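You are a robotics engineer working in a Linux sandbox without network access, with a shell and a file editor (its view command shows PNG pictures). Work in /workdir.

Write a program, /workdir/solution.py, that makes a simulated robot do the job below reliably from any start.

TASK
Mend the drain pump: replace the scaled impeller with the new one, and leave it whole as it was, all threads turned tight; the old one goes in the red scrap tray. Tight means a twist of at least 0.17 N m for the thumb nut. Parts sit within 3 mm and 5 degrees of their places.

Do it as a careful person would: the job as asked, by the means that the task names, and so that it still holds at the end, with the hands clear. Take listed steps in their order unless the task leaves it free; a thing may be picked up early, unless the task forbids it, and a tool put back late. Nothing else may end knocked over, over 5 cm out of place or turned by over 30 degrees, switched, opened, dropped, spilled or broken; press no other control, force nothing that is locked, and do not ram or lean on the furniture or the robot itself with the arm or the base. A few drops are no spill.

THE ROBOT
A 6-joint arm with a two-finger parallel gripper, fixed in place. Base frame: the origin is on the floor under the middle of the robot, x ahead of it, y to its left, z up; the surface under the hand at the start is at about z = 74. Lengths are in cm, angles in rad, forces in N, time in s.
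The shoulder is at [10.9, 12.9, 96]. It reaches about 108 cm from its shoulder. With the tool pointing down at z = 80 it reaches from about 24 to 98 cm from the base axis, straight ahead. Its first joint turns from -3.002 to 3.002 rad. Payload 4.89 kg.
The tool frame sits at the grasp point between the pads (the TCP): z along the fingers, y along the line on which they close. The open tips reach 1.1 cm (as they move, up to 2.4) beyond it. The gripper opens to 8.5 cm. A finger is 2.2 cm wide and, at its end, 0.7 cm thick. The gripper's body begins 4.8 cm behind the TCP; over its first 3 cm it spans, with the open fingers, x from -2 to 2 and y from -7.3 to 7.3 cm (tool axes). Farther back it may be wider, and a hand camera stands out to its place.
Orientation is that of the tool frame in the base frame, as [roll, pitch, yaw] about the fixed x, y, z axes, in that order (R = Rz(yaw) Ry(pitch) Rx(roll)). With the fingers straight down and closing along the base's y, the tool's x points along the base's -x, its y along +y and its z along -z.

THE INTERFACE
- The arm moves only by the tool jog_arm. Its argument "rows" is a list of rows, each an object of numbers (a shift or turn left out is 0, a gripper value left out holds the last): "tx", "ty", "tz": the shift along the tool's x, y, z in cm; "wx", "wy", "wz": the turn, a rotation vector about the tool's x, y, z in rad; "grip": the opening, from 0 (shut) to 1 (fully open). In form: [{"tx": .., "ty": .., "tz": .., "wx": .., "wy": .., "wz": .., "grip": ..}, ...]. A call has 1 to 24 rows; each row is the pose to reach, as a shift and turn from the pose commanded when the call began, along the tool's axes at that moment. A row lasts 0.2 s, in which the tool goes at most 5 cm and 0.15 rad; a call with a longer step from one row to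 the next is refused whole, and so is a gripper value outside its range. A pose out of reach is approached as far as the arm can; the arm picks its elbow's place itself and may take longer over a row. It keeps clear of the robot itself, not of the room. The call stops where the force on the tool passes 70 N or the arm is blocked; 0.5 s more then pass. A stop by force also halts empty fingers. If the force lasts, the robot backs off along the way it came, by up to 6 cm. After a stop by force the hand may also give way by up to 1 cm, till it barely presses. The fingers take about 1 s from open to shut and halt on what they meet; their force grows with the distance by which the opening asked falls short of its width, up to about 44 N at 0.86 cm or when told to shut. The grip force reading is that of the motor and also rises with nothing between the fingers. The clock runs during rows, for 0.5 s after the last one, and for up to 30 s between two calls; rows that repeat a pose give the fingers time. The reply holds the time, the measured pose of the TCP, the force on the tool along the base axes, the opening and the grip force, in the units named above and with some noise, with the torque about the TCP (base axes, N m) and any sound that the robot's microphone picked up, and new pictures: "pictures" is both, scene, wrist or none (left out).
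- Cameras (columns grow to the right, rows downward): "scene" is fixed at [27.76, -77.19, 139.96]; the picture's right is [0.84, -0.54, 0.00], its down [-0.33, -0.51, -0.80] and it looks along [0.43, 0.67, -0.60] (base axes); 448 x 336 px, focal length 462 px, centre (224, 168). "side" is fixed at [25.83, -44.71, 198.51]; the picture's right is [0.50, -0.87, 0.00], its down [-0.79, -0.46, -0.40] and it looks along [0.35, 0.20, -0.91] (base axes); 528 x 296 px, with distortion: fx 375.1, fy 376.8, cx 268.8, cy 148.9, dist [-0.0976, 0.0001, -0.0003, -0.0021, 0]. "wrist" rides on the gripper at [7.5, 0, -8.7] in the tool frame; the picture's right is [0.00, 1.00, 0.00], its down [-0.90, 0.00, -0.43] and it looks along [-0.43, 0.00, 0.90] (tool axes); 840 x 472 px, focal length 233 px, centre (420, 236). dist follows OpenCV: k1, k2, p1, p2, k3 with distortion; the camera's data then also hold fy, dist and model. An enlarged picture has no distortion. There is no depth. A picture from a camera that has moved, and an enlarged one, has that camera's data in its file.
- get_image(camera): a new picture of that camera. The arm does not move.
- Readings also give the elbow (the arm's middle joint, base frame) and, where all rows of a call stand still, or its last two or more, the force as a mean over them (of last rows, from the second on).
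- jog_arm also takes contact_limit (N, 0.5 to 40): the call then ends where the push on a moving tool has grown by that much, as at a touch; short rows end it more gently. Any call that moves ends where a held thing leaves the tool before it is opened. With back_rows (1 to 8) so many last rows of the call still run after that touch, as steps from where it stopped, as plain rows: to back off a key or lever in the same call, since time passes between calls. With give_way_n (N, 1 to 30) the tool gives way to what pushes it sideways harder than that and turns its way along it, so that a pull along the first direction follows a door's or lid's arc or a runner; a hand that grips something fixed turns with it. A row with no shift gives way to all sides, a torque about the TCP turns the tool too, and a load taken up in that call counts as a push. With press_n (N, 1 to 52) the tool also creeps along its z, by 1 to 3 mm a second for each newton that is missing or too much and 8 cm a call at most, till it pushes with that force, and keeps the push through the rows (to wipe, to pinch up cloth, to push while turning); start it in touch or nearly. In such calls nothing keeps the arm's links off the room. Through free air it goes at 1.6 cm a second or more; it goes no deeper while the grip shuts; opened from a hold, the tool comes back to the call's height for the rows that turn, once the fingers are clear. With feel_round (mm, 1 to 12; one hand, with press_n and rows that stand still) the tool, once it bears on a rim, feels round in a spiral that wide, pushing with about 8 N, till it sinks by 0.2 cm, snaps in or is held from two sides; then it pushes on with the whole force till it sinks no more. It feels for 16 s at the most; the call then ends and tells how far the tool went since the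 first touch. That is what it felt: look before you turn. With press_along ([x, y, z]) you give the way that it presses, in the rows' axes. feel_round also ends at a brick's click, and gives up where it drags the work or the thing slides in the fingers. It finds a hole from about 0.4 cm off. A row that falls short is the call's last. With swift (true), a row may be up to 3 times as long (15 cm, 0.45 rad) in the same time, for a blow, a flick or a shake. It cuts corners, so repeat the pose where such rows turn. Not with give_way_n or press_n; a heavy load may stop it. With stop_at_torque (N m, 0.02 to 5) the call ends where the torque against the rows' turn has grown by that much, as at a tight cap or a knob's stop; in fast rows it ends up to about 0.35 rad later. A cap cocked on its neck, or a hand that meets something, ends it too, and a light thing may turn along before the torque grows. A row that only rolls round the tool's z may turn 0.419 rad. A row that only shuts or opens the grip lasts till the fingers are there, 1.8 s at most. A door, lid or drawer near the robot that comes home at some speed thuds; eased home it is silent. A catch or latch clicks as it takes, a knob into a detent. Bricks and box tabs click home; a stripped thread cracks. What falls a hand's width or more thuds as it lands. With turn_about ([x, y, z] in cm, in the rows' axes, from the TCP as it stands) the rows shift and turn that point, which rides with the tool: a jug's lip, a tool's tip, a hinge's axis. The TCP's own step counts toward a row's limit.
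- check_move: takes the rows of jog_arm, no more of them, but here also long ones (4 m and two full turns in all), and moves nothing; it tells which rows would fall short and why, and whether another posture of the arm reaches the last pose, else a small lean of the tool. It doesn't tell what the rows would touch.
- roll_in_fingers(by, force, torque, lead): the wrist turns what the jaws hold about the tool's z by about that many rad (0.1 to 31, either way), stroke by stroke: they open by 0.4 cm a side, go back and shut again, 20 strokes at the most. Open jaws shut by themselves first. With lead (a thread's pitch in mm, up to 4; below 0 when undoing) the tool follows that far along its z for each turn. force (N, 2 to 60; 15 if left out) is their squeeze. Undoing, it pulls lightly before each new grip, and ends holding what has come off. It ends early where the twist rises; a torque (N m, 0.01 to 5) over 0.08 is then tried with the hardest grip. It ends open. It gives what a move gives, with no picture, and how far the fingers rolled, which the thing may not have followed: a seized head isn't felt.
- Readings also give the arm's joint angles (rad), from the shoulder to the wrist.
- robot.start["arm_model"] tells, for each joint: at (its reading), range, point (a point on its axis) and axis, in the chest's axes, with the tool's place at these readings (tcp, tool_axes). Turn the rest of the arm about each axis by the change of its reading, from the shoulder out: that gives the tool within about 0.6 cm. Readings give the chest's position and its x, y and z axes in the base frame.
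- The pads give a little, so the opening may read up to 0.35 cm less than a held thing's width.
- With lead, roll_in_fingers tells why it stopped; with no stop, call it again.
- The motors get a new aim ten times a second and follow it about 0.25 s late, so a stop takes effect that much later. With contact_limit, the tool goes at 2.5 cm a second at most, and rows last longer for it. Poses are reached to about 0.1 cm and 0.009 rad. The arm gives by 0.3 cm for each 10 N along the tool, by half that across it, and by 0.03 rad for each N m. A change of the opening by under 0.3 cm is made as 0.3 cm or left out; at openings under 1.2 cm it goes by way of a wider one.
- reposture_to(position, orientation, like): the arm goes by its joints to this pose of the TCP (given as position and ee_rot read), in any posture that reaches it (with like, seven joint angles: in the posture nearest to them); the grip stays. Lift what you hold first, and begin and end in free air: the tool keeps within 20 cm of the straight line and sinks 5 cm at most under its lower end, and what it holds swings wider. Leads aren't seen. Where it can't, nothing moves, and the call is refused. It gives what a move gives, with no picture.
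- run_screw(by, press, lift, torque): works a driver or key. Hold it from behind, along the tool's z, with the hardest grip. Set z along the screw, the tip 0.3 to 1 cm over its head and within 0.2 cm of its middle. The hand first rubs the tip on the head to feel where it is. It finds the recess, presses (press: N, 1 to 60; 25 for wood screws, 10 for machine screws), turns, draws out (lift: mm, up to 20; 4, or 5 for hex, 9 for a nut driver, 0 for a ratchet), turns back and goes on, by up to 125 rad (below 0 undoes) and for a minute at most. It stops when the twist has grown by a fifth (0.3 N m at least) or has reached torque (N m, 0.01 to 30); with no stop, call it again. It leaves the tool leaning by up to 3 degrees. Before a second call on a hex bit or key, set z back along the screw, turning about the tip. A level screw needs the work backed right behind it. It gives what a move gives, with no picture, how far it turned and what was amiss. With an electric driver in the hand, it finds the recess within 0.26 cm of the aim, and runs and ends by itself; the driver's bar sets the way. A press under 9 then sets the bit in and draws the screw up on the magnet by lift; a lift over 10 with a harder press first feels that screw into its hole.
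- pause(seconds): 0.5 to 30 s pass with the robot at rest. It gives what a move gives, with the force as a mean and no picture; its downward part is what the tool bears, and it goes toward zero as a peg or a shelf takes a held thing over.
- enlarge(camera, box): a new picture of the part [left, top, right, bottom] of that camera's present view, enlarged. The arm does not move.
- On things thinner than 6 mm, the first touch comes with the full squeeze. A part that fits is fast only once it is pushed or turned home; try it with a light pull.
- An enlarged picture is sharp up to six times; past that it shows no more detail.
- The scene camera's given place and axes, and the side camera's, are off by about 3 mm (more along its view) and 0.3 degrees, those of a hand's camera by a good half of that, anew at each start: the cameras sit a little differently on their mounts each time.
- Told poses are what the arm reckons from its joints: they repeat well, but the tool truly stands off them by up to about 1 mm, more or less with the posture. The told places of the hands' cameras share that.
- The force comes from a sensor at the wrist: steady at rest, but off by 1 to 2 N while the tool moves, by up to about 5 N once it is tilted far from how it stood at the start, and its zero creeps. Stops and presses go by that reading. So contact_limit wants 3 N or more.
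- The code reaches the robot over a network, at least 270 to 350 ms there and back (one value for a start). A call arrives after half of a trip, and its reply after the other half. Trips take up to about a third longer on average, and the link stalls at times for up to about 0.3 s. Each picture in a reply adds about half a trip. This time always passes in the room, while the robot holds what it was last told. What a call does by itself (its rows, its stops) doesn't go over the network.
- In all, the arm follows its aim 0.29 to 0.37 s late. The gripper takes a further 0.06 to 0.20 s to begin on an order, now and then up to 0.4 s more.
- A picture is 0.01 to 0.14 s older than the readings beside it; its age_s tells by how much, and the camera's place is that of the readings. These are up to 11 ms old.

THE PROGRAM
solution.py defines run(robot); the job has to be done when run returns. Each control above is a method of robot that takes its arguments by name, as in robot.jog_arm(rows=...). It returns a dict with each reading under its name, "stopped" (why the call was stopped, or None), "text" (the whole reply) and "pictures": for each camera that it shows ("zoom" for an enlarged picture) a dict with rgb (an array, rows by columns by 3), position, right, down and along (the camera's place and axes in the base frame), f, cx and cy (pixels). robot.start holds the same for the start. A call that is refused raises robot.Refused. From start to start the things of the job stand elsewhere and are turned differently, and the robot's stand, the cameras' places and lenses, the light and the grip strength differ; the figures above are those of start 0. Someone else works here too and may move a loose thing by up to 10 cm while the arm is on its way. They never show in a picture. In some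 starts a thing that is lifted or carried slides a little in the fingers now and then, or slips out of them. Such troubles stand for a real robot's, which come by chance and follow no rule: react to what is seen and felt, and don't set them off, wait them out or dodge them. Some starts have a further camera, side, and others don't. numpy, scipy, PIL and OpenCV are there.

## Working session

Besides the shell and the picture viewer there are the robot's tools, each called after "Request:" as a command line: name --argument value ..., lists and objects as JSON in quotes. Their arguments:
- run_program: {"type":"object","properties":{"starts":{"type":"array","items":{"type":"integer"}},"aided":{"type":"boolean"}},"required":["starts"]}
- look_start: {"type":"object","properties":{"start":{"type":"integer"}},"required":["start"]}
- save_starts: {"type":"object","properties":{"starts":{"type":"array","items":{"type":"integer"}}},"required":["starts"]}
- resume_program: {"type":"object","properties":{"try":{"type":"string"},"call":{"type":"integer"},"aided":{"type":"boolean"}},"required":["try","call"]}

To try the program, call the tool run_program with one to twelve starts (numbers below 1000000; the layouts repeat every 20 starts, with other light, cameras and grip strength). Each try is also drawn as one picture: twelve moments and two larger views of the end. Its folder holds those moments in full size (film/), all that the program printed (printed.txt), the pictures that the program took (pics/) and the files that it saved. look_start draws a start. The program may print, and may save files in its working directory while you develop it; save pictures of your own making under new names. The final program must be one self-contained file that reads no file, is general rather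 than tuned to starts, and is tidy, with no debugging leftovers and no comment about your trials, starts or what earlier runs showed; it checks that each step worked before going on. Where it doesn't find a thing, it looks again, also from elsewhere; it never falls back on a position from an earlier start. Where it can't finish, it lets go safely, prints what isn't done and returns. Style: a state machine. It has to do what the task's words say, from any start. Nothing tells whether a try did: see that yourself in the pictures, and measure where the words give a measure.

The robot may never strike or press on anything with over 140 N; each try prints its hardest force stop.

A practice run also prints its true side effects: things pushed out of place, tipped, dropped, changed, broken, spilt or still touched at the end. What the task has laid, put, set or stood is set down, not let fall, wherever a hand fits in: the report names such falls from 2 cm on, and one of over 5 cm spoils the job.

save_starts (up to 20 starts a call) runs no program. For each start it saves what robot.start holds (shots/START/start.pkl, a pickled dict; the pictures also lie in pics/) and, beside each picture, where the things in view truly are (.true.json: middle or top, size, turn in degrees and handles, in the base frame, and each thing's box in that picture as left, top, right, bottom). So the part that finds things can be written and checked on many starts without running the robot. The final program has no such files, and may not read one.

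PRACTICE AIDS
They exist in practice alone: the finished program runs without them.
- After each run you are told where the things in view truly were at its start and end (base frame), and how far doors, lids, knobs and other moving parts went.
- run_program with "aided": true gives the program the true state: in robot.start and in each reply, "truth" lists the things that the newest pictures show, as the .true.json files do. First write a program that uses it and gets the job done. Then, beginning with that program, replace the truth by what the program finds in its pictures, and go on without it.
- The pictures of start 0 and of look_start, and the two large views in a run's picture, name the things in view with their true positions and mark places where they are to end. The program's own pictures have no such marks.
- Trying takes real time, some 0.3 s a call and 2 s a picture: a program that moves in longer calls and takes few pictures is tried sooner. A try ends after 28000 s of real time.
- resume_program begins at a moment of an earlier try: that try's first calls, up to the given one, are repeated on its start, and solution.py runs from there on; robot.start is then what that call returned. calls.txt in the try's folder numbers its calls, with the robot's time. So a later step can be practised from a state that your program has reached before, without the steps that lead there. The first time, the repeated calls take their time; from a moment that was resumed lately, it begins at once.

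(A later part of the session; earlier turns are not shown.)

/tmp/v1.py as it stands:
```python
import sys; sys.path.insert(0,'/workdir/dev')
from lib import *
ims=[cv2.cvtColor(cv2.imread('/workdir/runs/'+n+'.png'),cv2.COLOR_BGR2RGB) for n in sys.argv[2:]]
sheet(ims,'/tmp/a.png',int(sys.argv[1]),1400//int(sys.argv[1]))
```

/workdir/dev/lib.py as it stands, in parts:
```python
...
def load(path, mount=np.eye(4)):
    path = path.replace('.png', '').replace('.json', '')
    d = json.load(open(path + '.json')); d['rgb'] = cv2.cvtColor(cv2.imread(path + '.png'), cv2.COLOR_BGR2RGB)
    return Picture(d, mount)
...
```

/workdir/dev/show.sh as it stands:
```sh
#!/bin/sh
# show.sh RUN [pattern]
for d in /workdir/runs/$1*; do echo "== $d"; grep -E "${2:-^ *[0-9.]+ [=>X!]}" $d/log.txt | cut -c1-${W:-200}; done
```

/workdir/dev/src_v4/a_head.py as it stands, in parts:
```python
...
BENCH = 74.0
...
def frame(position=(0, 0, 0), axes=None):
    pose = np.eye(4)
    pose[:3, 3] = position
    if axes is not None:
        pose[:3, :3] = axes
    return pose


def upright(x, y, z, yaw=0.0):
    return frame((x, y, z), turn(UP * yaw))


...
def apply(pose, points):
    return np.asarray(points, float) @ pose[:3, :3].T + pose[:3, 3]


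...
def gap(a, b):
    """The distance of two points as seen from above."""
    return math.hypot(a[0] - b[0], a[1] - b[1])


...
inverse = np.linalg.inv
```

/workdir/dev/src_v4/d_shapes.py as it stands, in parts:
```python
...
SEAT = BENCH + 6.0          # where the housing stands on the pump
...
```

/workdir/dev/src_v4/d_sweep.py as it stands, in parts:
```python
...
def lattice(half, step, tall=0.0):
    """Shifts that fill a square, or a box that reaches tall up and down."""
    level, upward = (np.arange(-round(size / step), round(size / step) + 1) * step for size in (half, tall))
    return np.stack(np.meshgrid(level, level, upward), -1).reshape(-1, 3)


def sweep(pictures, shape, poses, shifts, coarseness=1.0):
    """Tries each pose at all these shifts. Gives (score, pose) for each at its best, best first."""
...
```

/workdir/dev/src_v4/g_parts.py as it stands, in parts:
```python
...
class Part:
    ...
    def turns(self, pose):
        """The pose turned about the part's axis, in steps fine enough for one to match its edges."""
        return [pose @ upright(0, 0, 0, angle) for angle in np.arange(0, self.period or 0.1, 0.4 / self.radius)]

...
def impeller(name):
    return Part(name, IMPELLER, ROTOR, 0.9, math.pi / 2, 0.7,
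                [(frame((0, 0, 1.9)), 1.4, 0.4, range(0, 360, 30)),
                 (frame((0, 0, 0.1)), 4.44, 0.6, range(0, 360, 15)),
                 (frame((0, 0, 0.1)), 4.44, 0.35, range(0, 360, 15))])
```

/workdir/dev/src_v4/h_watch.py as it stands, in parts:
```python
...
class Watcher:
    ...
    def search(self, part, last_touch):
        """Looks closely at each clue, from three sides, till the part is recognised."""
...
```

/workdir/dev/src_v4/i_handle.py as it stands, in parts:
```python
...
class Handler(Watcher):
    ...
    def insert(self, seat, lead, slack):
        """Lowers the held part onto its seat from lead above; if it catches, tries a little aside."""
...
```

View /tmp/a.png

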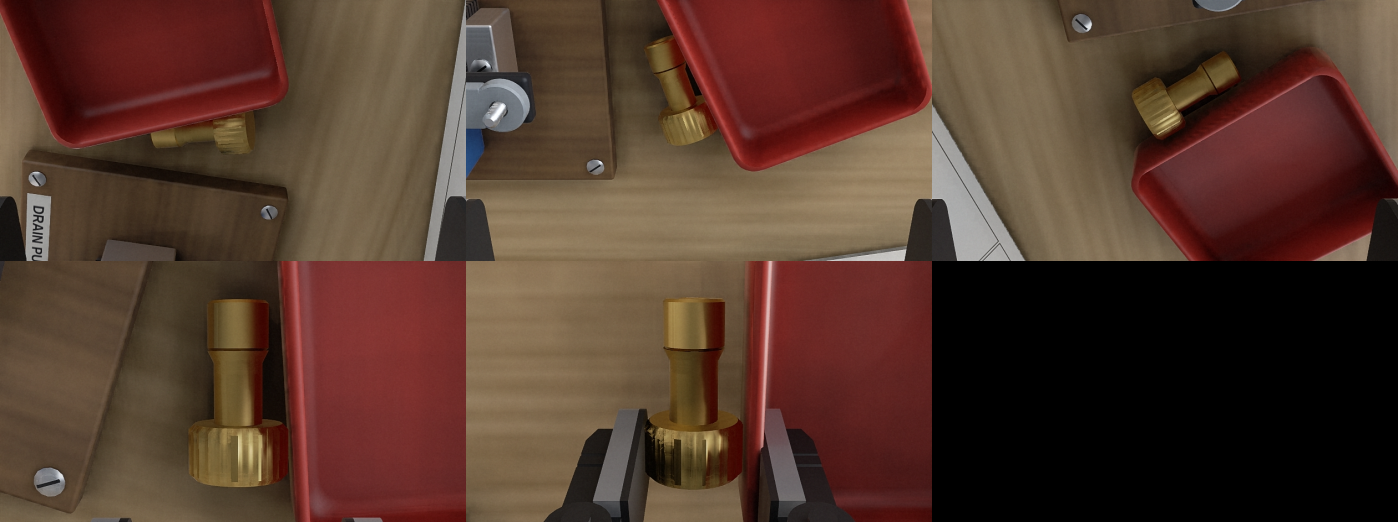

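```bash
cd /workdir; cat > /tmp/w1.py <<'EOF'
import re,glob,collections
D=collections.defaultdict(list)
for f in sorted(glob.glob('/workdir/runs/02[2-9]*/log.txt')+glob.glob('/workdir/runs/03*/log.txt')):
    L=open(f).read().split('\n'); w=None; st=0
    for i,l in enumerate(L):
        m=re.search(r'= best_grip #\d+ (.*) rank=([\d.]+) w=([\d.]+)',l)
        if m: cand=(m.group(1).split()[-1],float(m.group(3)),float(m.group(2))>0); st=1; continue
        if st==1 and '= recognise' in l: w=cand; st=2; o0=None; continue
        if st==1 and ' jog_' not in l and 'check' not in l: st=0
        if st==2:
            m=re.search(r' o=([\d.]+)',l)
            if not m: st=0; continue
            o=float(m.group(1))
            if o0 is None: o0=o
            if o<o0-0.3: D[w].append(round(o-w[1],2)); st=3
        elif st==3:
            m=re.search(r' o=([\d.]+)',l)
            if m: D[(w,'lift')].append(round(float(m.group(1))-w[1],2))
            st=0
for k,v in D.items(): print(k, sorted(collections.Counter(v).items()))
EOF
python3 /tmp/w1.py; grep -nE "70 N|passes|force stop|force on the tool passed|blocked" runs/028_start105/log.txt | cut -c1-330 | head
```

```text
('housing', 3.0, False) [(-0.01, 14), (0.0, 40), (0.01, 20)]
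(('housing', 3.0, False), 'lift') [(-0.01, 14), (0.0, 40), (0.01, 20)]
('impeller', 1.4, False) [(-0.04, 3), (-0.03, 2), (-0.01, 3), (0.0, 46), (0.01, 19), (0.05, 1)]
(('impeller', 1.4, False), 'lift') [(-1.4, 1), (-0.04, 3), (-0.03, 2), (-0.01, 3), (0.0, 45), (0.01, 18), (0.05, 1), (0.55, 1)]
('nut', 2.48, False) [(-0.01, 3), (0.0, 48), (0.01, 8), (0.02, 9), (0.05, 2)]
(('nut', 2.48, False), 'lift') [(-2.48, 1), (-0.36, 1), (-0.01, 3), (0.0, 45), (0.01, 8), (0.02, 9), (0.05, 2), (0.6, 1)]
('housing', 3.0, True) [(0.0, 3), (0.01, 3)]
(('housing', 3.0, True), 'lift') [(-0.06, 1), (0.0, 3), (0.01, 2)]
('nut', 1.5, True) [(-0.03, 1), (-0.02, 1), (0.02, 1)]
(('nut', 1.5, True), 'lift') [(-0.03, 2), (-0.02, 1)]
('nut', 2.48, True) [(0.0, 18), (0.01, 4), (0.02, 4), (0.04, 1), (0.28, 1)]
(('nut', 2.48, True), 'lift') [(-1.04, 1), (0.0, 17), (0.01, 4), (0.02, 4), (0.04, 1), (0.28, 1)]
('impeller', 4.44, True) [(-0.23, 1), (-0.21, 2), (-0.19, 2), (-0.17, 3), (-0.16, 2), (-0.15, 2), (-0.13, 2), (-0.11, 1), (-0.09, 1), (-0.08, 1), (-0.06, 3), (-0.04, 1), (-0.03, 1)]
(('impeller', 4.44, True), 'lift') [(-0.23, 1), (-0.21, 2), (-0.19, 2), (-0.17, 3), (-0.16, 2), (-0.15, 2), (-0.13, 2), (-0.11, 1), (-0.09, 1), (-0.08, 1), (-0.06, 3), (-0.04, 1), (-0.03, 1)]
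('housing', 7.0, True) [(0.04, 1)]
(('housing', 7.0, True), 'lift') [(0.04, 1)]
('nut', 4.4, True) [(0.0, 1)]
(('nut', 4.4, True), 'lift') [(0.0, 1)]
('impeller', 1.4, True) [(0.0, 1)]
(('impeller', 1.4, True), 'lift') [(0.0, 1)]
290: 718.5 ! #370 jog_ 10 {'press_n': 45} p=[67.27, -39.1, 85.0] q6=-0.763 F=[-2.73, 2.67, 14.97] Tz=0.01 o=0.0 stopped in row 5: the force on the tool passed its limit at 70 N (the readings are from after the stop); the commanded pose is now the measured one
```

```bash
cd /workdir; W=200 dev/show.sh 028_start111 | grep -vE "height_on|stop_at_torque" | head -50
```

```text
== /workdir/runs/028_start111
   0.0 > find_pump [] #1
  20.3 = measure_pump #17 True q=0.81 pump=[75.21 12.9  80.  ] 44.8 mount=[-0.02 -0.22 -0.12] err=[ 0.06 -0.05  0.03] dyaw=-0.2 tilt=0.0/0
  20.3 > remove_nut [-1] #17
  56.3 = find_pose #42 new impeller clue=[8.7 9.7 1.1] q=0.14 at=[7.4 7.8 2.7] err=[-5.31  0.21  1.53] dyaw=30.6 tilt=87.9/0 25s
  78.8 = find_pose #51 new impeller clue=[8.9 9.8 1.1] q=0.16 at=[8.5 7.1 1.9] err=[-4.11  0.47  0.64] dyaw=-41.2 tilt=109.0/0 14s
 104.8 = find_pose #64 new impeller clue=[  8.4 -10.    1.1] q=0.22 at=[  5.3 -10.    1.4] err=[  5.72 -14.     0.18] dyaw=15.8 tilt=118.6/0 6s
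 120.2 X take_stock: the new impeller is not in sight q=0.08 s=[0.26, 0.24, 0.24]
 120.2 > let_go [] #71
 124.2 > remove_nut [-1] #73
 158.3 = find_pose #97 new impeller clue=[8.5 9.7 1.1] q=0.29 at=[3.9 9.7 2.1] err=[-9.18 -0.97  0.84] dyaw=10.0 tilt=116.6/0 11s
 184.2 = find_pose #106 new impeller clue=[8.6 9.6 1.1] q=0.24 at=[4.3 9.7 2.1] err=[-8.89 -0.68  0.87] dyaw=16.1 tilt=116.3/0 15s
 218.8 = find_pose #122 new impeller clue=[14.9  0.4  1.1] q=0.31 at=[18.  -1.2  2.7] err=[8.59 1.26 1.51] dyaw=-31.3 tilt=55.5/0 10s
 234.5 X take_stock: the new impeller is not in sight q=0.3 s=[0.27, 0.24, 0.24]
 234.5 > let_go [] #126
 238.5 > remove_nut [-1] #128
 272.1 = find_pose #152 new impeller clue=[ 9.  10.   1.1] q=0.27 at=[4.1 9.7 1.7] err=[-9.05 -0.84  0.48] dyaw=9.0 tilt=116.6/0 19s
 305.7 = find_pose #161 new impeller clue=[ 8.8 10.   1.1] q=0.27 at=[14.8  9.8  2.6] err=[-1.53  6.78  1.39] dyaw=4.4 tilt=125.9/0 33s
 346.9 = find_pose #177 new impeller clue=[14.8 -0.2  1.1] q=0.38 at=[17.5 -2.7  2.9] err=[ 9.27 -0.13  1.7 ] dyaw=32.8 tilt=53.5/0 56s
 371.8 X take_stock: the new impeller is not in sight q=0.18 s=[0.27, 0.27, 0.24]
 371.8 > let_go [] #181
 375.7 > remove_nut [-1] #183
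 410.2 = find_pose #207 new impeller clue=[8.9 9.8 1.1] q=0.15 at=[7.4 8.4 3.1] err=[-5.71  0.58  1.89] dyaw=-23.4 tilt=86.2/0 24s
 431.9 = find_pose #216 new impeller clue=[9.  9.8 1.1] q=0.18 at=[7.7 7.9 1.9] err=[-5.15  0.49  0.72] dyaw=32.2 tilt=90.4/0 21s
 457.9 = find_pose #229 new impeller clue=[ 8.5 -9.9  1.1] q=0.21 at=[  5.7 -10.2   1.8] err=[  6.18 -13.84   0.6 ] dyaw=5.0 tilt=118.6/0 21s
 484.2 = find_pose #242 new impeller clue=[14.7 -0.3  1.1] q=0.29 at=[15.8 -1.5  3.1] err=[ 7.22 -0.5   1.93] dyaw=-16.5 tilt=60.0/0 22s
 510.5 = find_pose #255 new impeller clue=[-5.5 -6.6  1.1] q=0.39 at=[-6.1 -4.2  2.8] err=[ -6.5  -17.97   1.59] dyaw=36.8 tilt=94.7/0 9s
 510.5 X take_stock: the new impeller is not in sight q=0.34 s=[0.36, 0.35, 0.34]
 510.5 > let_go [] #255
 521.1 > remove_nut [-1] #257
 557.5 = find_pose #282 new impeller clue=[8.6 9.8 1.1] q=0.24 at=[4.3 9.7 2.1] err=[-8.91 -0.66  0.88] dyaw=17.2 tilt=116.7/0 40s
 585.8 = find_pose #291 new impeller clue=[8.7 9.8 1.1] q=0.22 at=[4.3 9.7 2.1] err=[-8.91 -0.66  0.86] dyaw=15.8 tilt=116.6/0 40s
 617.0 = find_pose #304 new impeller clue=[  8.3 -10.    1.1] q=0.26 at=[ 5.6 -8.1  2.8] err=[  4.59 -12.43   1.6 ] dyaw=32.4 tilt=79.7/0 47s
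 648.3 = find_pose #317 new impeller clue=[14.7 -0.3  1.1] q=0.34 at=[16.2 -0.9  1.7] err=[7.03 0.18 0.47] dyaw=11.7 tilt=121.7/0 23s
 679.6 = find_pose #330 new impeller clue=[11.3  3.7  1.1] q=0.79 at=[11.   3.9  1.2] err=[ 0.01 -0.11  0.05] dyaw=-0.7 tilt=0.1/0 35s
 679.6 = take_stock #330 still=[0.57, 0.59, 0.59, 0.58, 0.6, 0.59, 0.57, 0.59, 0.58, 0.57, 0.62, 0.57, 0.59, 0.61, 0.58] tray=[ 0.9 16.9  0.4] [[0.0, -0.2, 0.0]]
 793.5 ! #368 jog_ 14  p=[74.55, 0.9, 82.43] q6=-1.415 F=[-0.1, 0.6, 0.3] Tz=0.01 o=0.0 stopped in row 11: the held thing left the tool; the commanded pose is now the measured one
 793.5 X remove_nut: the move was stopped: stopped in row 11: the held thing left the tool; the commanded pose is now the measured one q=0.91 s=[0.22, 0.21, 0.21]
 793.5 > let_go [] #368
 797.4 > remove_nut [-1] #370
 828.3 = find_pose #389 thumb nut clue=[-8.6 -7.2  0.9] q=0.73 at=[-10.7  -6.8   1.1] err=[ 0.01 -0.07 -0.03] dyaw=0.0 tilt=80.8/81 21s
 828.3 = take_stock #389 still=[0.63, 0.61, 0.57] tray=[ 0.9 16.9  0.4] [[0.0, -0.2, 0.0]]
 828.3 = best_grip #404 thumb nut rank=1.0 w=2.48 open=3.9 clear=True lean=28 slope=0.00 land=0
 851.5 = recognise #406 thumb nut q=0.87 at=[-10.8  -6.9   1.1] err=[ 0.01 -0.15 -0.03] dyaw=0.0 tilt=80.8/81
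 867.5 = righting_pose #418 at=[-18.   -0.    2.2] tilt=0 lean=52
 871.9 ! #420 jog_ 15  p=[65.93, 0.43, 82.41] q6=-1.372 F=[1.1, 0.9, 1.1] Tz=-0.04 o=0.0 stopped in row 9: the held thing left the tool; the commanded pose is now the measured one
 871.9 X remove_nut: the move was stopped: stopped in row 9: the held thing left the tool; the commanded pose is now the measured one q=0.87 s=[0.57, 0.52, 0.51]
 871.9 > let_go [] #420
 875.7 > remove_nut [-1] #422
 907.3 = find_pose #441 thumb nut clue=[-14.6  -3.    0.9] q=0.75 at=[-16.1  -4.2   1.1] err=[-0.03 -0.05 -0.04] dyaw=0.0 tilt=80.2/80 18s
```

```bash
cd /workdir; ls runs/028_start111/pics | grep png | head -40 | tr '\n' ' '; python3 - <<'EOF'
import json,glob
for s in sorted(glob.glob('/workdir/shots/*/pics/*scene.true.json'))[:0]: print(s)
EOF
ls shots | tr '\n' ' '; ls shots/11 shots/11/pics; cat dev/lib.py
```

```text
000_scene.png 000_side.png 000_wrist.png 001_wrist.png 002_scene.png 006_wrist.png 009_zoom.png 012_zoom.png 015_zoom.png 017_zoom.png 019_zoom.png 025_wrist.png 028_wrist.png 032_wrist.png 036_wrist.png 039_wrist.png 043_zoom.png 046_zoom.png 050_zoom.png 055_zoom.png 058_zoom.png 062_zoom.png 067_wrist.png 071_zoom.png 075_zoom.png 078_zoom.png 083_wrist.png 087_wrist.png 093_wrist.png 096_wrist.png 1003_wrist.png 1006_wrist.png 1009_wrist.png 100_wrist.png 1012_zoom.png 1027_zoom.png 1038_zoom.png 103_wrist.png 1076_zoom.png 107_wrist.png 0 1 10 11 12 13 14 15 16 17 18 19 2 3 4 5 6 7 8 9 shots/11:
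pics
start.pkl

shots/11/pics:
000_scene.json
000_scene.png
000_scene.true.json
000_side.json
000_side.png
000_side.true.json
000_wrist.json
000_wrist.png
000_wrist.true.json
import json, glob, os, sys
exec(''.join(open(f).read() for f in ['/workdir/src/'+n+'.py' for n in 'a_head b_hand c_eye d_fit d_sweep d_shapes'.split()] + sorted(glob.glob('/workdir/src/[e-j]_*.py'))))
def load(path, mount=np.eye(4)):
    path = path.replace('.png', '').replace('.json', '')
    d = json.load(open(path + '.json')); d['rgb'] = cv2.cvtColor(cv2.imread(path + '.png'), cv2.COLOR_BGR2RGB)
    return Picture(d, mount)
def overlay(pic, items, s=2, crop=None, gain=1.0):
    im = cv2.resize(np.clip(pic.rgb * gain, 0, 255).astype(np.uint8), None, fx=s, fy=s, interpolation=cv2.INTER_CUBIC)
    cols = [(255, 0, 0), (0, 255, 0), (0, 255, 255), (255, 0, 255)]; allp = []
    for i, (shape, pose) in enumerate(items):
        P, T = shape.edges(apply(inverse(pose), pic.eye))
        uv = (pic.project(apply(pose, P)) + 0.5) * s - 0.5; allp.append(uv)
        for p in uv: cv2.circle(im, (int(p[0] * 16), int(p[1] * 16)), 16, cols[i % 4], -1, cv2.LINE_AA, 4)
    if crop is not None:
        a = np.vstack(allp); lo = np.maximum(a.min(0) - crop, 0).astype(int); hi = (a.max(0) + crop).astype(int)
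        im = im[lo[1]:hi[1], lo[0]:hi[0]]
    return im
def sheet(ims, out, n=3, w=640):
    ims = [cv2.resize(i, (w, max(1, int(i.shape[0] * w / i.shape[1]))), interpolation=cv2.INTER_AREA) for i in ims]
    rows = []
    for k in range(0, len(ims), n):
        r = ims[k:k + n]; h = max(i.shape[0] for i in r)
        r = [np.pad(i, ((0, h - i.shape[0]), (0, 0), (0, 0))) for i in r] + [np.zeros((h, w, 3), np.uint8)] * (n - len(r))
        rows.append(np.hstack(r))
    cv2.imwrite(out, cv2.cvtColor(np.vstack(rows), cv2.COLOR_RGB2BGR))
def vload(run, name):
    d = np.load(f'{run}/{name}'); t = d['told']
    return Picture(dict(rgb=d['rgb'], position=t[:3, 3], right=t[:3, 0], down=t[:3, 1], along=t[:3, 2], f=float(d['f']), cx=d['c'][0], cy=d['c'][1]), np.load(f'{run}/mount.npy'))
def drops(pattern='runs/018_*'):
    for run in sorted(glob.glob('/workdir/' + pattern)):
        if os.path.exists(run + '/record.json'):
            for i, r in enumerate(json.load(open(run + '/record.json'))):
                r['run'] = run; r['id'] = run.split('/')[-1].replace('start', '') + f':{i}'; r['pump'] = np.load(run + '/pump.npy'); r['tray'] = np.load(run + '/tray.npy')
                yield r
```

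```bash
cd /workdir; python3 /tmp/v1.py 2 028_start111/pics/025_wrist 028_start111/pics/028_wrist 028_start111/pics/032_wrist 028_start111/pics/036_wrist 028_start111/pics/039_wrist 028_start111/pics/006_wrist
```

```text
(no output)
```

View /tmp/a.png

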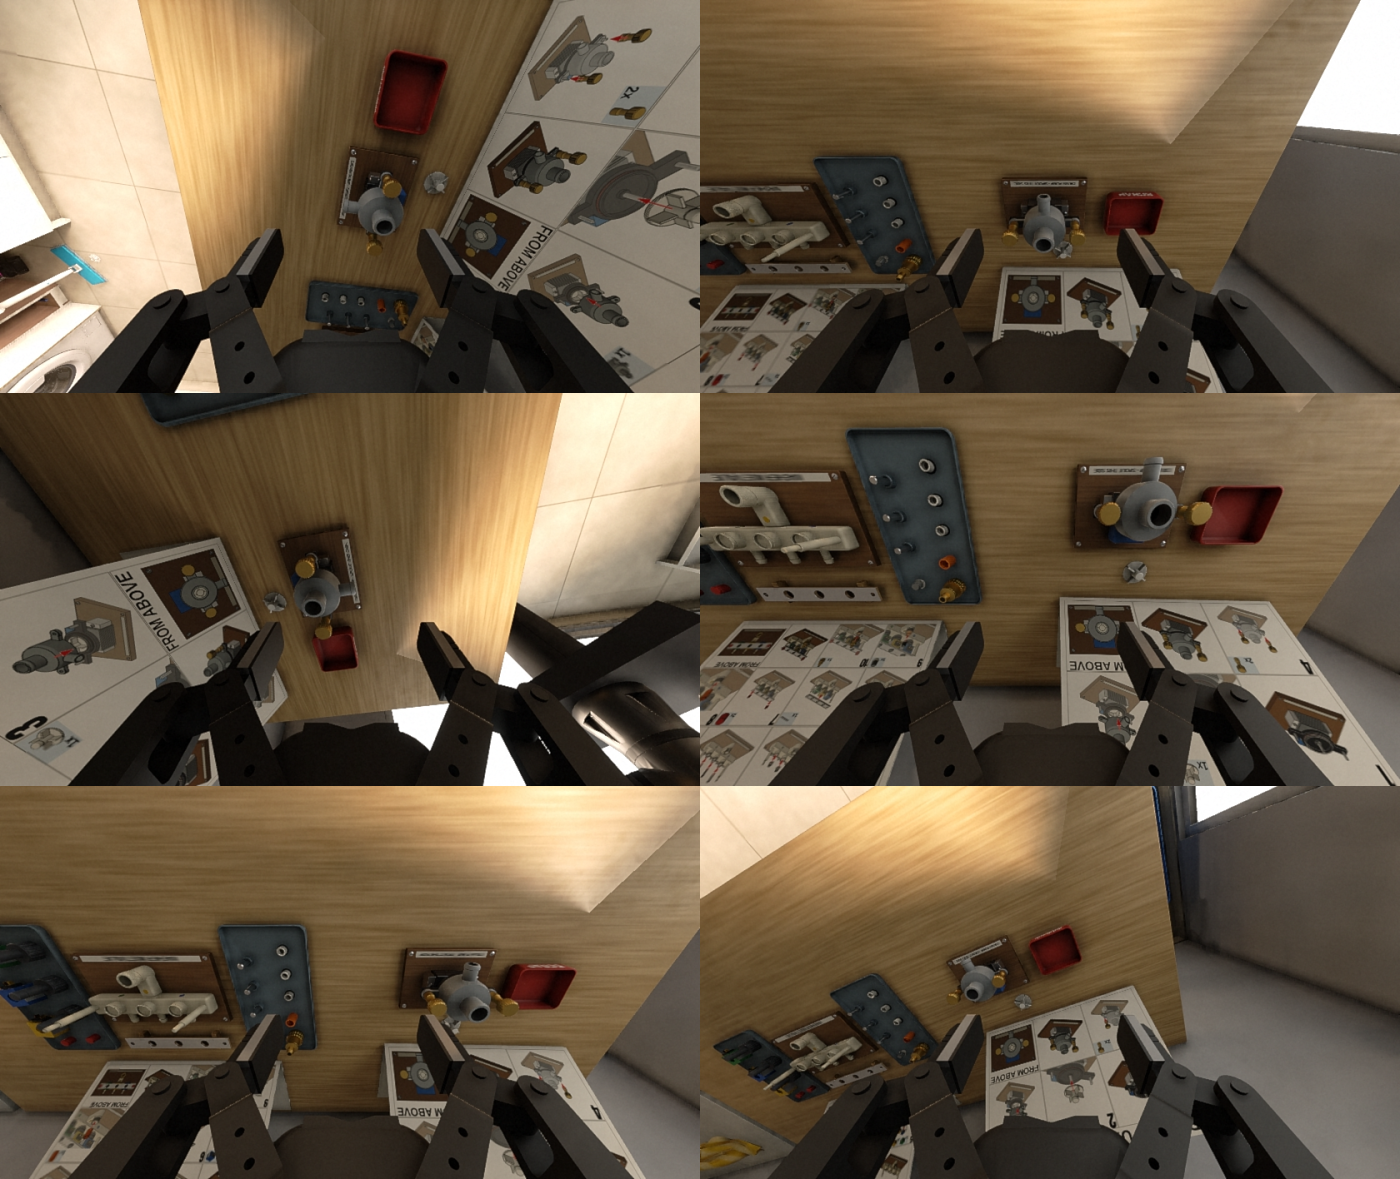

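```bash
cd /workdir; cat > /tmp/s1.py <<'EOF'
import sys,re; sys.path.insert(0,'/workdir/dev')
from lib import *
import time
def cases():
    for run in sorted(glob.glob('/workdir/runs/02[248]_*')):
        log=open(run+'/log.txt').read()
        m=re.search(r'measure_pump #\d+ True q=\S+ pump=\[\s*(\S+)\s+(\S+)\s+\S+\s*\] (\S+) mount=\[\s*(\S+)\s+(\S+)\s+(\S+?)\s*\]',log)
        if not m: continue
        v=list(map(float,m.groups())); pump=upright(v[0],v[1],SEAT,math.radians(v[2])); mount=frame(v[3:6])
        m=re.search(r'find_pose #\d+ new impeller clue=.* q=0\.[6-9]\d at=\[\s*(\S+)\s+(\S+)\s+(\S+?)\s*\]',log)
        true=np.array(list(map(float,m.groups())))
        names=sorted((f for f in os.listdir(run+'/pics') if f.endswith('.png')),key=lambda f:int(f.split('_')[0]))
        z=[i for i,f in enumerate(names) if 'zoom' in f][4]
        pics=[load(run+'/pics/'+f,mount) for f in names[z+1:z+4]]
        yield run.split('/')[-1],pump,true,pics
if __name__=='__main__':
  part=impeller('new')
  for name,pump,true,pics in cases():
    tiles=[pump@frame(shift+(-5,0,BENCH-SEAT)) for shift in lattice(20,10)]
    t=time.time(); F=sweep(pics,part.core,tiles,lattice(5,0.2)); t1=time.time()-t
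    out=[]
    for s,pose in F[:12]:
        s2,p2=sweep(pics,part.shape,part.turns(pose),lattice(0.2,0.1))[0]
        ok=gap(apply(inverse(pump),p2[:3,3]),true)<0.8
        out.append((ok,round(float(s),2),round(float(s2),2)))
    k=[i for i,o in enumerate(out) if o[0]]
    print(name,true[:2],'rank',k[:1],[out[i][1:] for i in k[:1]],'other',max(o[1] for o in out if not o[0]),max(o[2] for o in out if not o[0]),f'{t1:.1f} {time.time()-t:.1f}')
EOF
python3 /tmp/s1.py
```

```text
022_start1 [-10.3 -12.4] rank [0] [(0.69, 0.64)] other 0.26 0.18 0.3 1.8
022_start2 [ -7.2 -13.5] rank [0] [(0.7, 0.61)] other 0.23 0.17 0.2 1.7
022_start3 [ -3.8 -19.4] rank [0] [(0.58, 0.54)] other 0.25 0.19 0.3 1.6
022_start4 [ -0.4 -16.6] rank [0] [(0.62, 0.62)] other 0.24 0.18 0.2 1.7
022_start5 [ -9.4 -10. ] rank [0] [(0.71, 0.6)] other 0.22 0.16 0.3 1.7
022_start6 [-18.3  -9. ] rank [0] [(0.66, 0.59)] other 0.26 0.17 0.3 1.6
022_start8 [-12.2   2.3] rank [0] [(0.53, 0.58)] other 0.25 0.18 0.3 1.7
022_start9 [ -1.4 -14.2] rank [0] [(0.64, 0.62)] other 0.22 0.13 0.2 1.6
024_start1 [-10.3 -12.4] rank [0] [(0.67, 0.63)] other 0.24 0.17 0.2 1.6
024_start10 [ 11.4 -13.1] rank [0] [(0.52, 0.46)] other 0.22 0.15 0.3 1.6
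024_start12 [-14.9 -16.7] rank [0] [(0.64, 0.64)] other 0.25 0.17 0.2 1.6
024_start13 [  4.4 -15. ] rank [0] [(0.42, 0.45)] other 0.23 0.19 0.2 1.6
024_start2 [ -7.1 -13.5] rank [0] [(0.67, 0.61)] other 0.23 0.18 0.3 1.7
024_start3 [ -3.7 -19.4] rank [0] [(0.6, 0.58)] other 0.22 0.18 0.3 1.7
024_start4 [ -0.4 -16.6] rank [0] [(0.64, 0.62)] other 0.24 0.18 0.3 1.7
024_start8 [-12.2   2.3] rank [0] [(0.53, 0.6)] other 0.22 0.15 0.3 1.7
028_start100 [  7.5 -12.8] rank [0] [(0.57, 0.52)] other 0.22 0.18 0.3 1.8
028_start105 [ -9.4 -10. ] rank [0] [(0.63, 0.61)] other 0.25 0.17 0.3 1.7
028_start106 [-18.3  -8.9] rank [0] [(0.67, 0.61)] other 0.24 0.17 0.3 1.6
028_start107 [-21.6   7.3] rank [0] [(0.53, 0.57)] other 0.26 0.17 0.3 1.7
028_start109 [ -1.4 -14.2] rank [0] [(0.69, 0.62)] other 0.24 0.16 0.3 1.7
028_start111 [11.   3.9] rank [] [] other 0.23 0.18 0.3 1.6
028_start114 [  0.8 -13.5] rank [0] [(0.61, 0.59)] other 0.24 0.15 0.2 1.6
028_start115 [ 14.8 -18.6] rank [0] [(0.37, 0.36)] other 0.22 0.17 0.3 1.7
028_start116 [-12.4  -3.3] rank [0] [(0.63, 0.58)] other 0.26 0.2 0.2 1.6
028_start117 [-13.2   2. ] rank [0] [(0.63, 0.63)] other 0.23 0.13 0.2 1.6
028_start118 [-13.    4.8] rank [0] [(0.62, 0.63)] other 0.23 0.18 0.2 1.7
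028_start119 [14.3 -4.8] rank [0] [(0.56, 0.53)] other 0.24 0.19 0.3 1.7
```

```bash
cd /workdir; sed -n 268,300p runs/028_start105/log.txt | cut -c1-330; grep -h -A4 "> press_home" runs/02[2-9]*/log.txt | grep -c "press_home"; grep -h "press_n': 45" runs/02[2-9]*/log.txt | cut -c1-220; grep -h "feel_round" runs/02[489]*/log.txt | cut -c60-400
```

```text
 685.2   #349 jog_ 1  p=[57.77, -49.01, 77.86] q6=-1.269 F=[1.1, 0.7, 0.1] Tz=0.02 o=2.76 
 686.3   #350 jog_ 1  p=[57.89, -49.02, 77.85] q6=-1.269 F=[0.9, 0.5, -0.3] Tz=0.01 o=2.76 
 687.4   #351 jog_ 1  p=[57.77, -49.01, 77.94] q6=-1.265 F=[1.1, 0.7, -0.3] Tz=0.0 o=2.76 
 689.0   #352 jog_ 1  p=[57.77, -49.01, 77.94] q6=-1.265 F=[1.14, 0.67, -0.32] Tz=0.0 o=1.4 
 690.9   #353 jog_ 5  p=[57.76, -49.02, 80.4] q6=-1.265 F=[0.8, 0.5, -0.8] Tz=-0.01 o=1.4 
 692.0   #354 jog_ 1  p=[57.76, -49.01, 81.12] q6=-1.265 F=[0.7, 0.5, -1.0] Tz=-0.01 o=1.4 
 696.1   #355 jog_ 16  p=[67.22, -39.0, 88.05] q6=-0.754 F=[0.8, 0.4, -0.6] Tz=0.02 o=1.4 
 697.1   #356 jog_ 1  p=[67.22, -38.99, 88.05] q6=-0.754 F=[0.71, 0.31, -0.71] Tz=0.02 o=1.4 
 697.1 = look_in_hand #357 new impeller q=0.7 slid=[-0.07 -0.1   0.04] [0.1 0.7 0.3] err=[-0.12 -0.09  0.09] dyaw=1.3 tilt=0.3/0
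 698.9   #358 jog_ 1  p=[67.28, -38.92, 86.82] q6=-0.745 F=[0.5, 0.2, -0.6] Tz=0.01 o=1.4 
 700.2   #359 jog_ 2  p=[67.29, -38.93, 86.38] q6=-0.754 F=[1.0, 0.6, -0.6] Tz=0.01 o=1.4 
 703.6 ! #360 jog_ 4 {'press_n': 25, 'feel_round': 3} p=[67.25, -38.95, 84.99] q6=-0.754 F=[-0.27, 0.92, 8.66] Tz=0.0 o=1.4 the tool went since the first touch: [-0.01, -0.02, -0.76] | stopped in row 4: it sank and bears again, or is held from two sides; the commanded pose is now the measured one
 705.1   #361 jog_ 1  p=[67.25, -38.95, 84.99] q6=-0.754 F=[0.78, 0.54, 0.01] Tz=-0.01 o=2.65 
 707.0   #362 jog_ 5  p=[67.26, -38.97, 89.98] q6=-0.754 F=[0.9, 0.1, -0.8] Tz=-0.01 o=2.65 
 708.6   #363 jog_ 1  p=[67.26, -39.04, 89.55] q6=-0.752 F=[0.9, 0.3, -0.6] Tz=0.0 o=3.96 
 708.6 = height_on #364 new impeller h=0.84 q=0.68 err=[-0.17 -0.03  0.14] dyaw=1.3 tilt=0.0/1
 708.6 > press_home [] #364
 710.8   #365 jog_ 1  p=[67.25, -39.05, 86.8] q6=-0.761 F=[1.0, 0.6, -0.5] Tz=0.0 o=0.0 
 711.9   #366 jog_ 1  p=[67.25, -39.06, 86.81] q6=-0.761 F=[1.1, 0.3, -0.3] Tz=-0.01 o=0.0 
 712.9   #367 jog_ 1  p=[67.25, -39.05, 86.8] q6=-0.752 F=[1.0, 0.6, -0.4] Tz=0.0 o=0.0 
 714.0   #368 jog_ 1  p=[67.3, -38.97, 86.81] q6=-0.761 F=[0.7, 0.4, -0.6] Tz=-0.01 o=0.0 
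 716.8   #369 jog_ 10 {'contact_limit': 4} p=[67.2, -39.05, 85.75] q6=-0.763 F=[0.7, 0.3, 0.1] Tz=0.0 o=0.0 stopped in row 10: the force on the tool changed by as much as was asked; the commanded pose now lies on the row's line, as far along as the tool got
 718.5 ! #370 jog_ 10 {'press_n': 45} p=[67.27, -39.1, 85.0] q6=-0.763 F=[-2.73, 2.67, 14.97] Tz=0.01 o=0.0 stopped in row 5: the force on the tool passed its limit at 70 N (the readings are from after the stop); the commanded pose is now the measured one
 720.2   #371 jog_ 4  p=[67.19, -39.05, 88.79] q6=-0.763 F=[1.1, 0.4, -0.6] Tz=-0.01 o=0.0 
 721.3   #372 jog_ 1  p=[67.18, -39.07, 89.51] q6=-0.763 F=[0.8, 0.6, -0.9] Tz=0.0 o=0.0 
 722.9   #373 jog_ 1  p=[67.18, -39.07, 89.5] q6=-0.754 F=[0.8, 0.2, -1.0] Tz=-0.01 o=3.89 
 722.9 = height_on #374 new impeller h=0.08 q=0.65 err=[-0.07 -0.01  0.08] dyaw=1.2 tilt=0.0/1
 722.9 > fit_housing [] #374
 725.2   #376 jog_ 3  p=[67.2, -38.97, 99.99] q6=-0.752 F=[0.9, 0.4, -1.1] Tz=-0.02 o=3.89 
 728.0   #377 jog_ 10  p=[61.16, -32.07, 99.92] q6=0.663 F=[0.9, 0.5, -0.8] Tz=0.0 o=8.51 
 731.9   #380 jog_ 11  p=[56.17, -38.04, 99.95] q6=-0.862 F=[0.9, 1.0, -0.7] Tz=0.0 o=8.51 
 735.7   #383 jog_ 11  p=[61.16, -43.89, 99.95] q6=-2.262 F=[0.9, 0.5, -0.5] Tz=-0.01 o=8.51 
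 735.7 = take_stock #384 still=[0.69, 0.35, 0.56, 0.58, 0.67] tray=[-4.6 13.8  0.4] [[0.0, -0.1, 0.0]]
5
 783.3   #397 jog_ 10 {'press_n': 45} p=[57.25, 40.94, 85.07] q6=0.469 F=[-8.15, -4.5, 37.44] Tz=0.03 o=0.0 
 704.5   #374 jog_ 10 {'press_n': 45} p=[67.28, -33.96, 85.06] q6=-0.696 F=[-9.02, 4.68, 36.95] Tz=0.02 o=0.0 
 922.9   #479 jog_ 10 {'press_n': 45} p=[57.16, -29.09, 85.1] q6=-0.745 F=[-8.91, 4.22, 35.09] Tz=0.04 o=0.0 
 718.5 ! #370 jog_ 10 {'press_n': 45} p=[67.27, -39.1, 85.0] q6=-0.763 F=[-2.73, 2.67, 14.97] Tz=0.01 o=0.0 stopped in row 5: the force on the tool passed its limit at 70 N (the readings are from after the stop); the com
 653.5   #350 jog_ 10 {'press_n': 45} p=[18.77, 76.8, 85.15] q6=0.45 F=[-1.63, -4.23, 33.36] Tz=-0.02 o=0.0 
.07, 52.12, 84.21] q6=-0.497 F=[-0.66, 0.06, 6.08] Tz=0.0 o=1.4 the tool went since the first touch: [0.04, -0.1, -0.01] | stopped in row 4: it sank and bears again, or is held from two sides; the commanded pose is now the measured one
.22, -23.9, 84.23] q6=-0.614 F=[0.49, 1.44, 8.46] Tz=0.01 o=1.41 the tool went since the first touch: [-0.01, 0.08, -0.73] | stopped in row 4: it sank and bears again, or is held from two sides; the commanded pose is now the measured one
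.49, -33.95, 84.21] q6=-0.663 F=[0.15, 0.27, 10.72] Tz=0.02 o=1.4 the tool went since the first touch: [-0.07, -0.02, -1.09] | stopped in row 4: it sank and bears again, or is held from two sides; the commanded pose is now the measured one
.3, 40.93, 84.12] q6=0.461 F=[0.0, -0.05, 6.83] Tz=0.02 o=1.39 the tool went since the first touch: [-0.11, -0.05, -0.69] | stopped in row 4: it sank and bears again, or is held from two sides; the commanded pose is now the measured one
.99, 52.54, 84.2] q6=-0.478 F=[-1.08, -0.25, 7.13] Tz=0.0 o=1.41 the tool went since the first touch: [0.0, -0.06, -1.15] | stopped in row 4: it sank and bears again, or is held from two sides; the commanded pose is now the measured one
.31, -28.98, 84.04] q6=-0.759 F=[-0.09, 0.53, 9.45] Tz=0.0 o=1.41 the tool went since the first touch: [-0.06, 0.0, -1.22] | stopped in row 4: it sank and bears again, or is held from two sides; the commanded pose is now the measured one
.06, -28.97, 84.26] q6=-0.759 F=[-0.52, 0.68, 9.11] Tz=-0.01 o=1.4 the tool went since the first touch: [0.43, 0.0, -1.65] | stopped in row 4: it sank and bears again, or is held from two sides; the commanded pose is now the measured one
.41, -28.98, 84.49] q6=-0.719 F=[0.78, 0.09, 8.18] Tz=0.05 o=1.4 the tool went since the first touch: [-0.01, 0.05, -1.03] | stopped in row 4: it sank and bears again, or is held from two sides; the commanded pose is now the measured one
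.4, -28.92, 84.28] q6=-1.164 F=[-0.5, 0.02, 9.67] Tz=0.02 o=1.41 the tool went since the first touch: [0.01, 0.02, -1.34] | stopped in row 4: it sank and bears again, or is held from two sides; the commanded pose is now the measured one
.25, -38.95, 84.99] q6=-0.754 F=[-0.27, 0.92, 8.66] Tz=0.0 o=1.4 the tool went since the first touch: [-0.01, -0.02, -0.76] | stopped in row 4: it sank and bears again, or is held from two sides; the commanded pose is now the measured one
.22, -19.02, 84.25] q6=-0.611 F=[-1.48, -0.15, 7.57] Tz=-0.01 o=1.4 the tool went since the first touch: [-0.1, 0.0, -0.76] | stopped in row 4: it sank and bears again, or is held from two sides; the commanded pose is now the measured one
.02, -62.38, 84.26] q6=0.93 F=[0.16, 0.51, 7.46] Tz=0.01 o=1.41 the tool went since the first touch: [0.01, -0.01, -1.5] | stopped in row 4: it sank and bears again, or is held from two sides; the commanded pose is now the measured one
.41, 40.99, 84.0] q6=0.476 F=[-1.27, 0.39, 11.04] Tz=0.02 o=1.4 the tool went since the first touch: [-0.02, -0.03, -1.25] | stopped in row 4: it sank and bears again, or is held from two sides; the commanded pose is now the measured one
.19, 12.92, 84.2] q6=-1.297 F=[-0.95, 0.49, 7.44] Tz=0.03 o=1.37 the tool went since the first touch: [-0.02, 0.0, -0.59] | stopped in row 4: it sank and bears again, or is held from two sides; the commanded pose is now the measured one
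.33, 40.83, 84.28] q6=0.457 F=[0.23, -0.16, 8.91] Tz=0.01 o=1.4 the tool went since the first touch: [-0.04, -0.17, -0.47] | stopped in row 4: it sank and bears again, or is held from two sides; the commanded pose is now the measured one
.28, 51.01, 84.22] q6=1.115 F=[-1.23, 0.12, 8.76] Tz=0.03 o=1.4 the tool went since the first touch: [0.02, 0.03, -1.28] | stopped in row 4: it sank and bears again, or is held from two sides; the commanded pose is now the measured one
.35, -34.04, 84.14] q6=-0.667 F=[-1.13, 0.53, 10.33] Tz=0.01 o=1.4 the tool went since the first touch: [-0.05, -0.05, -1.25] | stopped in row 4: it sank and bears again, or is held from two sides; the commanded pose is now the measured one
.32, -28.97, 84.22] q6=-1.258 F=[-1.13, -0.23, 7.53] Tz=-0.01 o=1.41 the tool went since the first touch: [0.0, -0.03, -1.3] | stopped in row 4: it sank and bears again, or is held from two sides; the commanded pose is now the measured one
.2, -29.05, 84.21] q6=-1.253 F=[0.85, 1.0, 7.45] Tz=-0.02 o=1.4 the tool went since the first touch: [-0.1, -0.09, 0.0] | stopped in row 4: it sank and bears again, or is held from two sides; the commanded pose is now the measured one
.81, 77.02, 84.81] q6=0.136 F=[-0.06, 1.02, 8.63] Tz=0.0 o=1.4 the tool went since the first touch: [0.01, 0.1, -0.46] | stopped in row 4: it sank and bears again, or is held from two sides; the commanded pose is now the measured one
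```

```bash
cd /workdir; W=210 dev/show.sh 028_start117 | grep -B7 -A8 "X fit_housing: the move was stopped: out of reach"; W=210 dev/show.sh 028_start106 | grep -B12 -A6 "X scrap_old: the scaled"; W=190 dev/show.sh 028_start107 | grep -B9 -A8 "not in sight"
```

```text
 781.1 = take_stock #394 still=[0.6, 0.07, 0.56, 0.68] tray=[ 1.  16.9  0.4] [[-0.1, -0.1, 0.0]]
 796.2 = height_on #396 new impeller h=0.12 q=0.73 err=[-0.   -0.04  0.12] dyaw=-0.4 tilt=0.0/0
 796.2 = best_grip #397 housing rank=1.1 w=3.0 open=4.4 clear=True lean=57 slope=0.09 land=4
 807.5 = recognise #401 housing q=0.63 at=[-11.9   4.3   3. ] err=[-0.15 -0.02  0.01] dyaw=0.9 tilt=123.9/124
 822.8 = righting_pose #416 at=[-20.2   6.7   3.4] tilt=4 lean=63
 834.0 = look_in_hand #420 housing q=0.62 slid=[-0.08 -0.01 -0.19] [-0.6 -0.7  0.6] err=[ 0.01 -0.06 -0.05] dyaw=0.1 tilt=5.9/5
 837.5 ! #422 jog_ 1  p=[37.91, -23.52, 81.39] q6=3.061 F=[2.1, 0.2, -2.4] Tz=0.16 o=3.0 out of reach, approached as far as the arm can: row 1 (row 1: joint 6 at its end (1 is at the shoulder); short by 0.3 cm 
 837.5 X fit_housing: the move was stopped: out of reach q=0.62 s=[0.6, 0.58, 0.57]
 837.5 > let_go [] #422
 850.0 > fit_housing [] #428
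 882.9 = find_pose #448 housing clue=[-15.2  -4.8   0.9] q=0.21 at=[-15.   -1.    3.8] err=[ 1.05 -0.88  0.23] dyaw=-17.6 tilt=29.4/0 32s
 914.8 = find_pose #457 housing clue=[-8.6  0.6  0.9] q=0.29 at=[-4.8  4.3  6.5] err=[13.24  4.92  3.17] dyaw=-165.7 tilt=53.5/0 31s
 948.6 = find_pose #467 housing clue=[-16.    0.1   3.3] q=0.74 at=[-16.    0.    3.1] err=[-0.09 -0.05  0.06] dyaw=-0.3 tilt=0.2/0 30s
 948.6 = take_stock #467 still=[0.64, 0.45, 0.62, 0.68] tray=[ 1.  16.9  0.4] [[-0.1, -0.1, 0.0]]
 970.7 = height_on #469 new impeller h=0.12 q=0.73 err=[-0.02 -0.04  0.12] dyaw=0.2 tilt=0.0/0
 970.7 = best_grip #470 housing rank=0.0 w=3.0 open=4.4 clear=True lean=0 slope=0.00 land=0
 746.8 = righting_pose #424 at=[-27.3 -10.5   1.3] tilt=136 lean=2
 759.2 = look_in_hand #428 scaled impeller q=0.73 slid=[-0.03 -0.04  0.05] [-0.5 -0.5  5.3] err=[-0.1   0.   -0.16] dyaw=-3.6 tilt=134.9/133
 768.0 = lower #434 [-26.7  -9.9   2.1] -0.05
 801.2 = find_pose #455 scaled impeller clue=[-27.3 -10.5   1.3] q=0.67 at=[-27.2 -10.4   1.2] err=[-0.08  0.01 -0.1 ] dyaw=1.5 tilt=135.4/133 12s
 801.2 = take_stock #455 still=[0.75, 0.65, 0.64, 0.64] tray=[-3.7 13.   0.4] [[-0.0, -0.1, 0.0]]
 801.2 = best_grip #468 scaled impeller rank=1.1 w=4.44 open=5.8 clear=True lean=2 slope=0.04 land=72
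 816.4 = recognise #470 scaled impeller q=0.63 at=[-27.2 -10.3   1.2] err=[-0.1   0.02 -0.1 ] dyaw=1.5 tilt=135.4/133
 830.9 = best_grip #493 scaled impeller rank=1.1 w=4.44 open=5.8 clear=True lean=2 slope=0.04 land=72
 830.9 = best_grip #503 scaled impeller rank=1.6 w=4.44 open=5.8 clear=True lean=55 slope=-0.22 land=38
 830.9 = righting_pose #503 at=[-27.3 -10.5   1.3] tilt=135 lean=2
 843.3 = look_in_hand #507 scaled impeller q=0.75 slid=[ 0.88 -0.87  0.48] [-6.6 -6.2  1.3] err=[ 0.23  0.28 -1.1 ] dyaw=5.4 tilt=126.5/132
 853.1 = lower #513 None None
 853.1 X scrap_old: the scaled impeller does not meet the surface where it should q=0.75 s=[0.7, 0.68, 0.67]
 853.1 > let_go [] #513
 864.9 > scrap_old [] #519
 894.1 = find_pose #538 scaled impeller clue=[-25.   -8.5   0.3] q=0.68 at=[-25.2  -8.7   1.3] err=[-0.05 -0.04 -0.09] dyaw=-3.1 tilt=134.8/133 8s
 894.1 = take_stock #538 still=[0.75, 0.69, 0.63, 0.65] tray=[-3.7 13.   0.4] [[-0.0, -0.2, 0.0]]
 894.1 = best_grip #551 scaled impeller rank=1.1 w=4.44 open=5.8 clear=True lean=2 slope=-0.04 land=72
 909.1 = recognise #553 scaled impeller q=0.64 at=[-25.3  -8.7   1.3] err=[-0.06  0.   -0.09] dyaw=-3.2 tilt=134.8/133
 607.6 X scrap_old: the move was stopped: test drop q=0.74 s=[0.55, 0.54, 0.45]
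 607.6 > let_go [] #327
 611.4 > scrap_old [] #329
 640.3 = find_pose #348 scaled impeller clue=[ 0.4 13.8  3.3] q=0.30 at=[-1.8 15.9  5.2] err=[-1.67  1.97  3.49] dyaw=-41.7 tilt=92.9/133 27s
 664.1 = find_pose #357 scaled impeller clue=[-2.6 15.6  3.9] q=0.43 at=[-0.5 17.7  1.9] err=[0.14 0.65 0.15] dyaw=22.1 tilt=153.0/133 34s
 687.7 = find_pose #366 scaled impeller clue=[ 1.  21.   0.9] q=0.32 at=[ 1.7 20.5  3.1] err=[ 2.86 -1.5   1.36] dyaw=2.0 tilt=120.5/133 25s
 708.5 = find_pose #375 scaled impeller clue=[-0.2  0.6  6.3] q=0.32 at=[-0.3  0.4  7.6] err=[-17.24   0.51   5.83] dyaw=-0.1 tilt=126.5/133 26s
 732.2 = find_pose #385 scaled impeller clue=[-0.   0.   7.4] q=0.31 at=[0.  0.4 7.5] err=[-17.18   0.22   5.73] dyaw=32.4 tilt=129.2/133 25s
 754.9 = find_pose #394 scaled impeller clue=[ 1.  -1.8  6.9] q=0.30 at=[-0.2 -2.5  8.3] err=[-20.09   0.39   6.62] dyaw=-29.1 tilt=53.5/133 29s
 783.3 X take_stock: the scaled impeller is not in sight q=0.25 s=[0.24, 0.23, 0.22]
 783.3 > let_go [] #410
 787.1 > scrap_old [] #412
 814.5 = find_pose #430 scaled impeller clue=[-0.2 13.8  3.3] q=0.31 at=[-0.8 16.6  3.5] err=[-1.02  1.02  1.79] dyaw=-29.4 tilt=135.4/133 45s
 847.8 = find_pose #439 scaled impeller clue=[-2.6 16.2  3.3] q=0.71 at=[ 0.2 17.6  1.7] err=[-0.02  0.02 -0.03] dyaw=18.9 tilt=134.0/133 27s
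 847.8 = take_stock #439 still=[0.69, 0.56, 0.64, 0.69, 0.57, 0.58, 0.58] tray=[ 0.9 16.9  0.4] [[-0.2, 0.2, 0.0]]
 847.8 = best_grip #454 scaled impeller rank=1.1 w=4.44 open=5.1 clear=True lean=7 slope=0.05 land=78
 847.8 = best_grip #469 scaled impeller rank=1.1 w=4.44 open=5.1 clear=True lean=7 slope=0.05 land=78
 937.0 = recognise #471 scaled impeller q=0.68 at=[ 0.1 17.6  1.7] err=[-0.01  0.05 -0.03] dyaw=17.9 tilt=134.0/133
```

```bash
cd /workdir; python3 - <<'EOF'
import re,glob,collections
D=collections.defaultdict(list)
for f in sorted(glob.glob('runs/02[2-9]*/log.txt')):
    for l in open(f):
        m=re.search(r'= height_on #\d+ (.*) h=(\S+) q=(\S+) err=\[\s*(\S+)\s+(\S+)\s+(\S+?)\s*\]',l)
        if m and m.group(2)!='None': D[m.group(1)].append((round(float(m.group(2))-float(m.group(6)),1)+0,float(m.group(2))))
for k,v in D.items():
    print(k); by=collections.defaultdict(list)
    for t,h in v: by[t].append(h)
    for t in sorted(by): print('  true',t,'n',len(by[t]),'measured',min(by[t]),max(by[t]))
EOF
```

```text
thumb nut
  true 0.0 n 104 measured -0.07 0.03
  true 0.5 n 48 measured 0.43 0.51
new impeller
  true 0.0 n 45 measured -0.02 0.13
  true 0.3 n 1 measured 0.17 0.17
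  true 0.6 n 1 measured 0.48 0.48
  true 0.7 n 1 measured 0.84 0.84
housing
  true 0.0 n 24 measured -0.09 0.06
```

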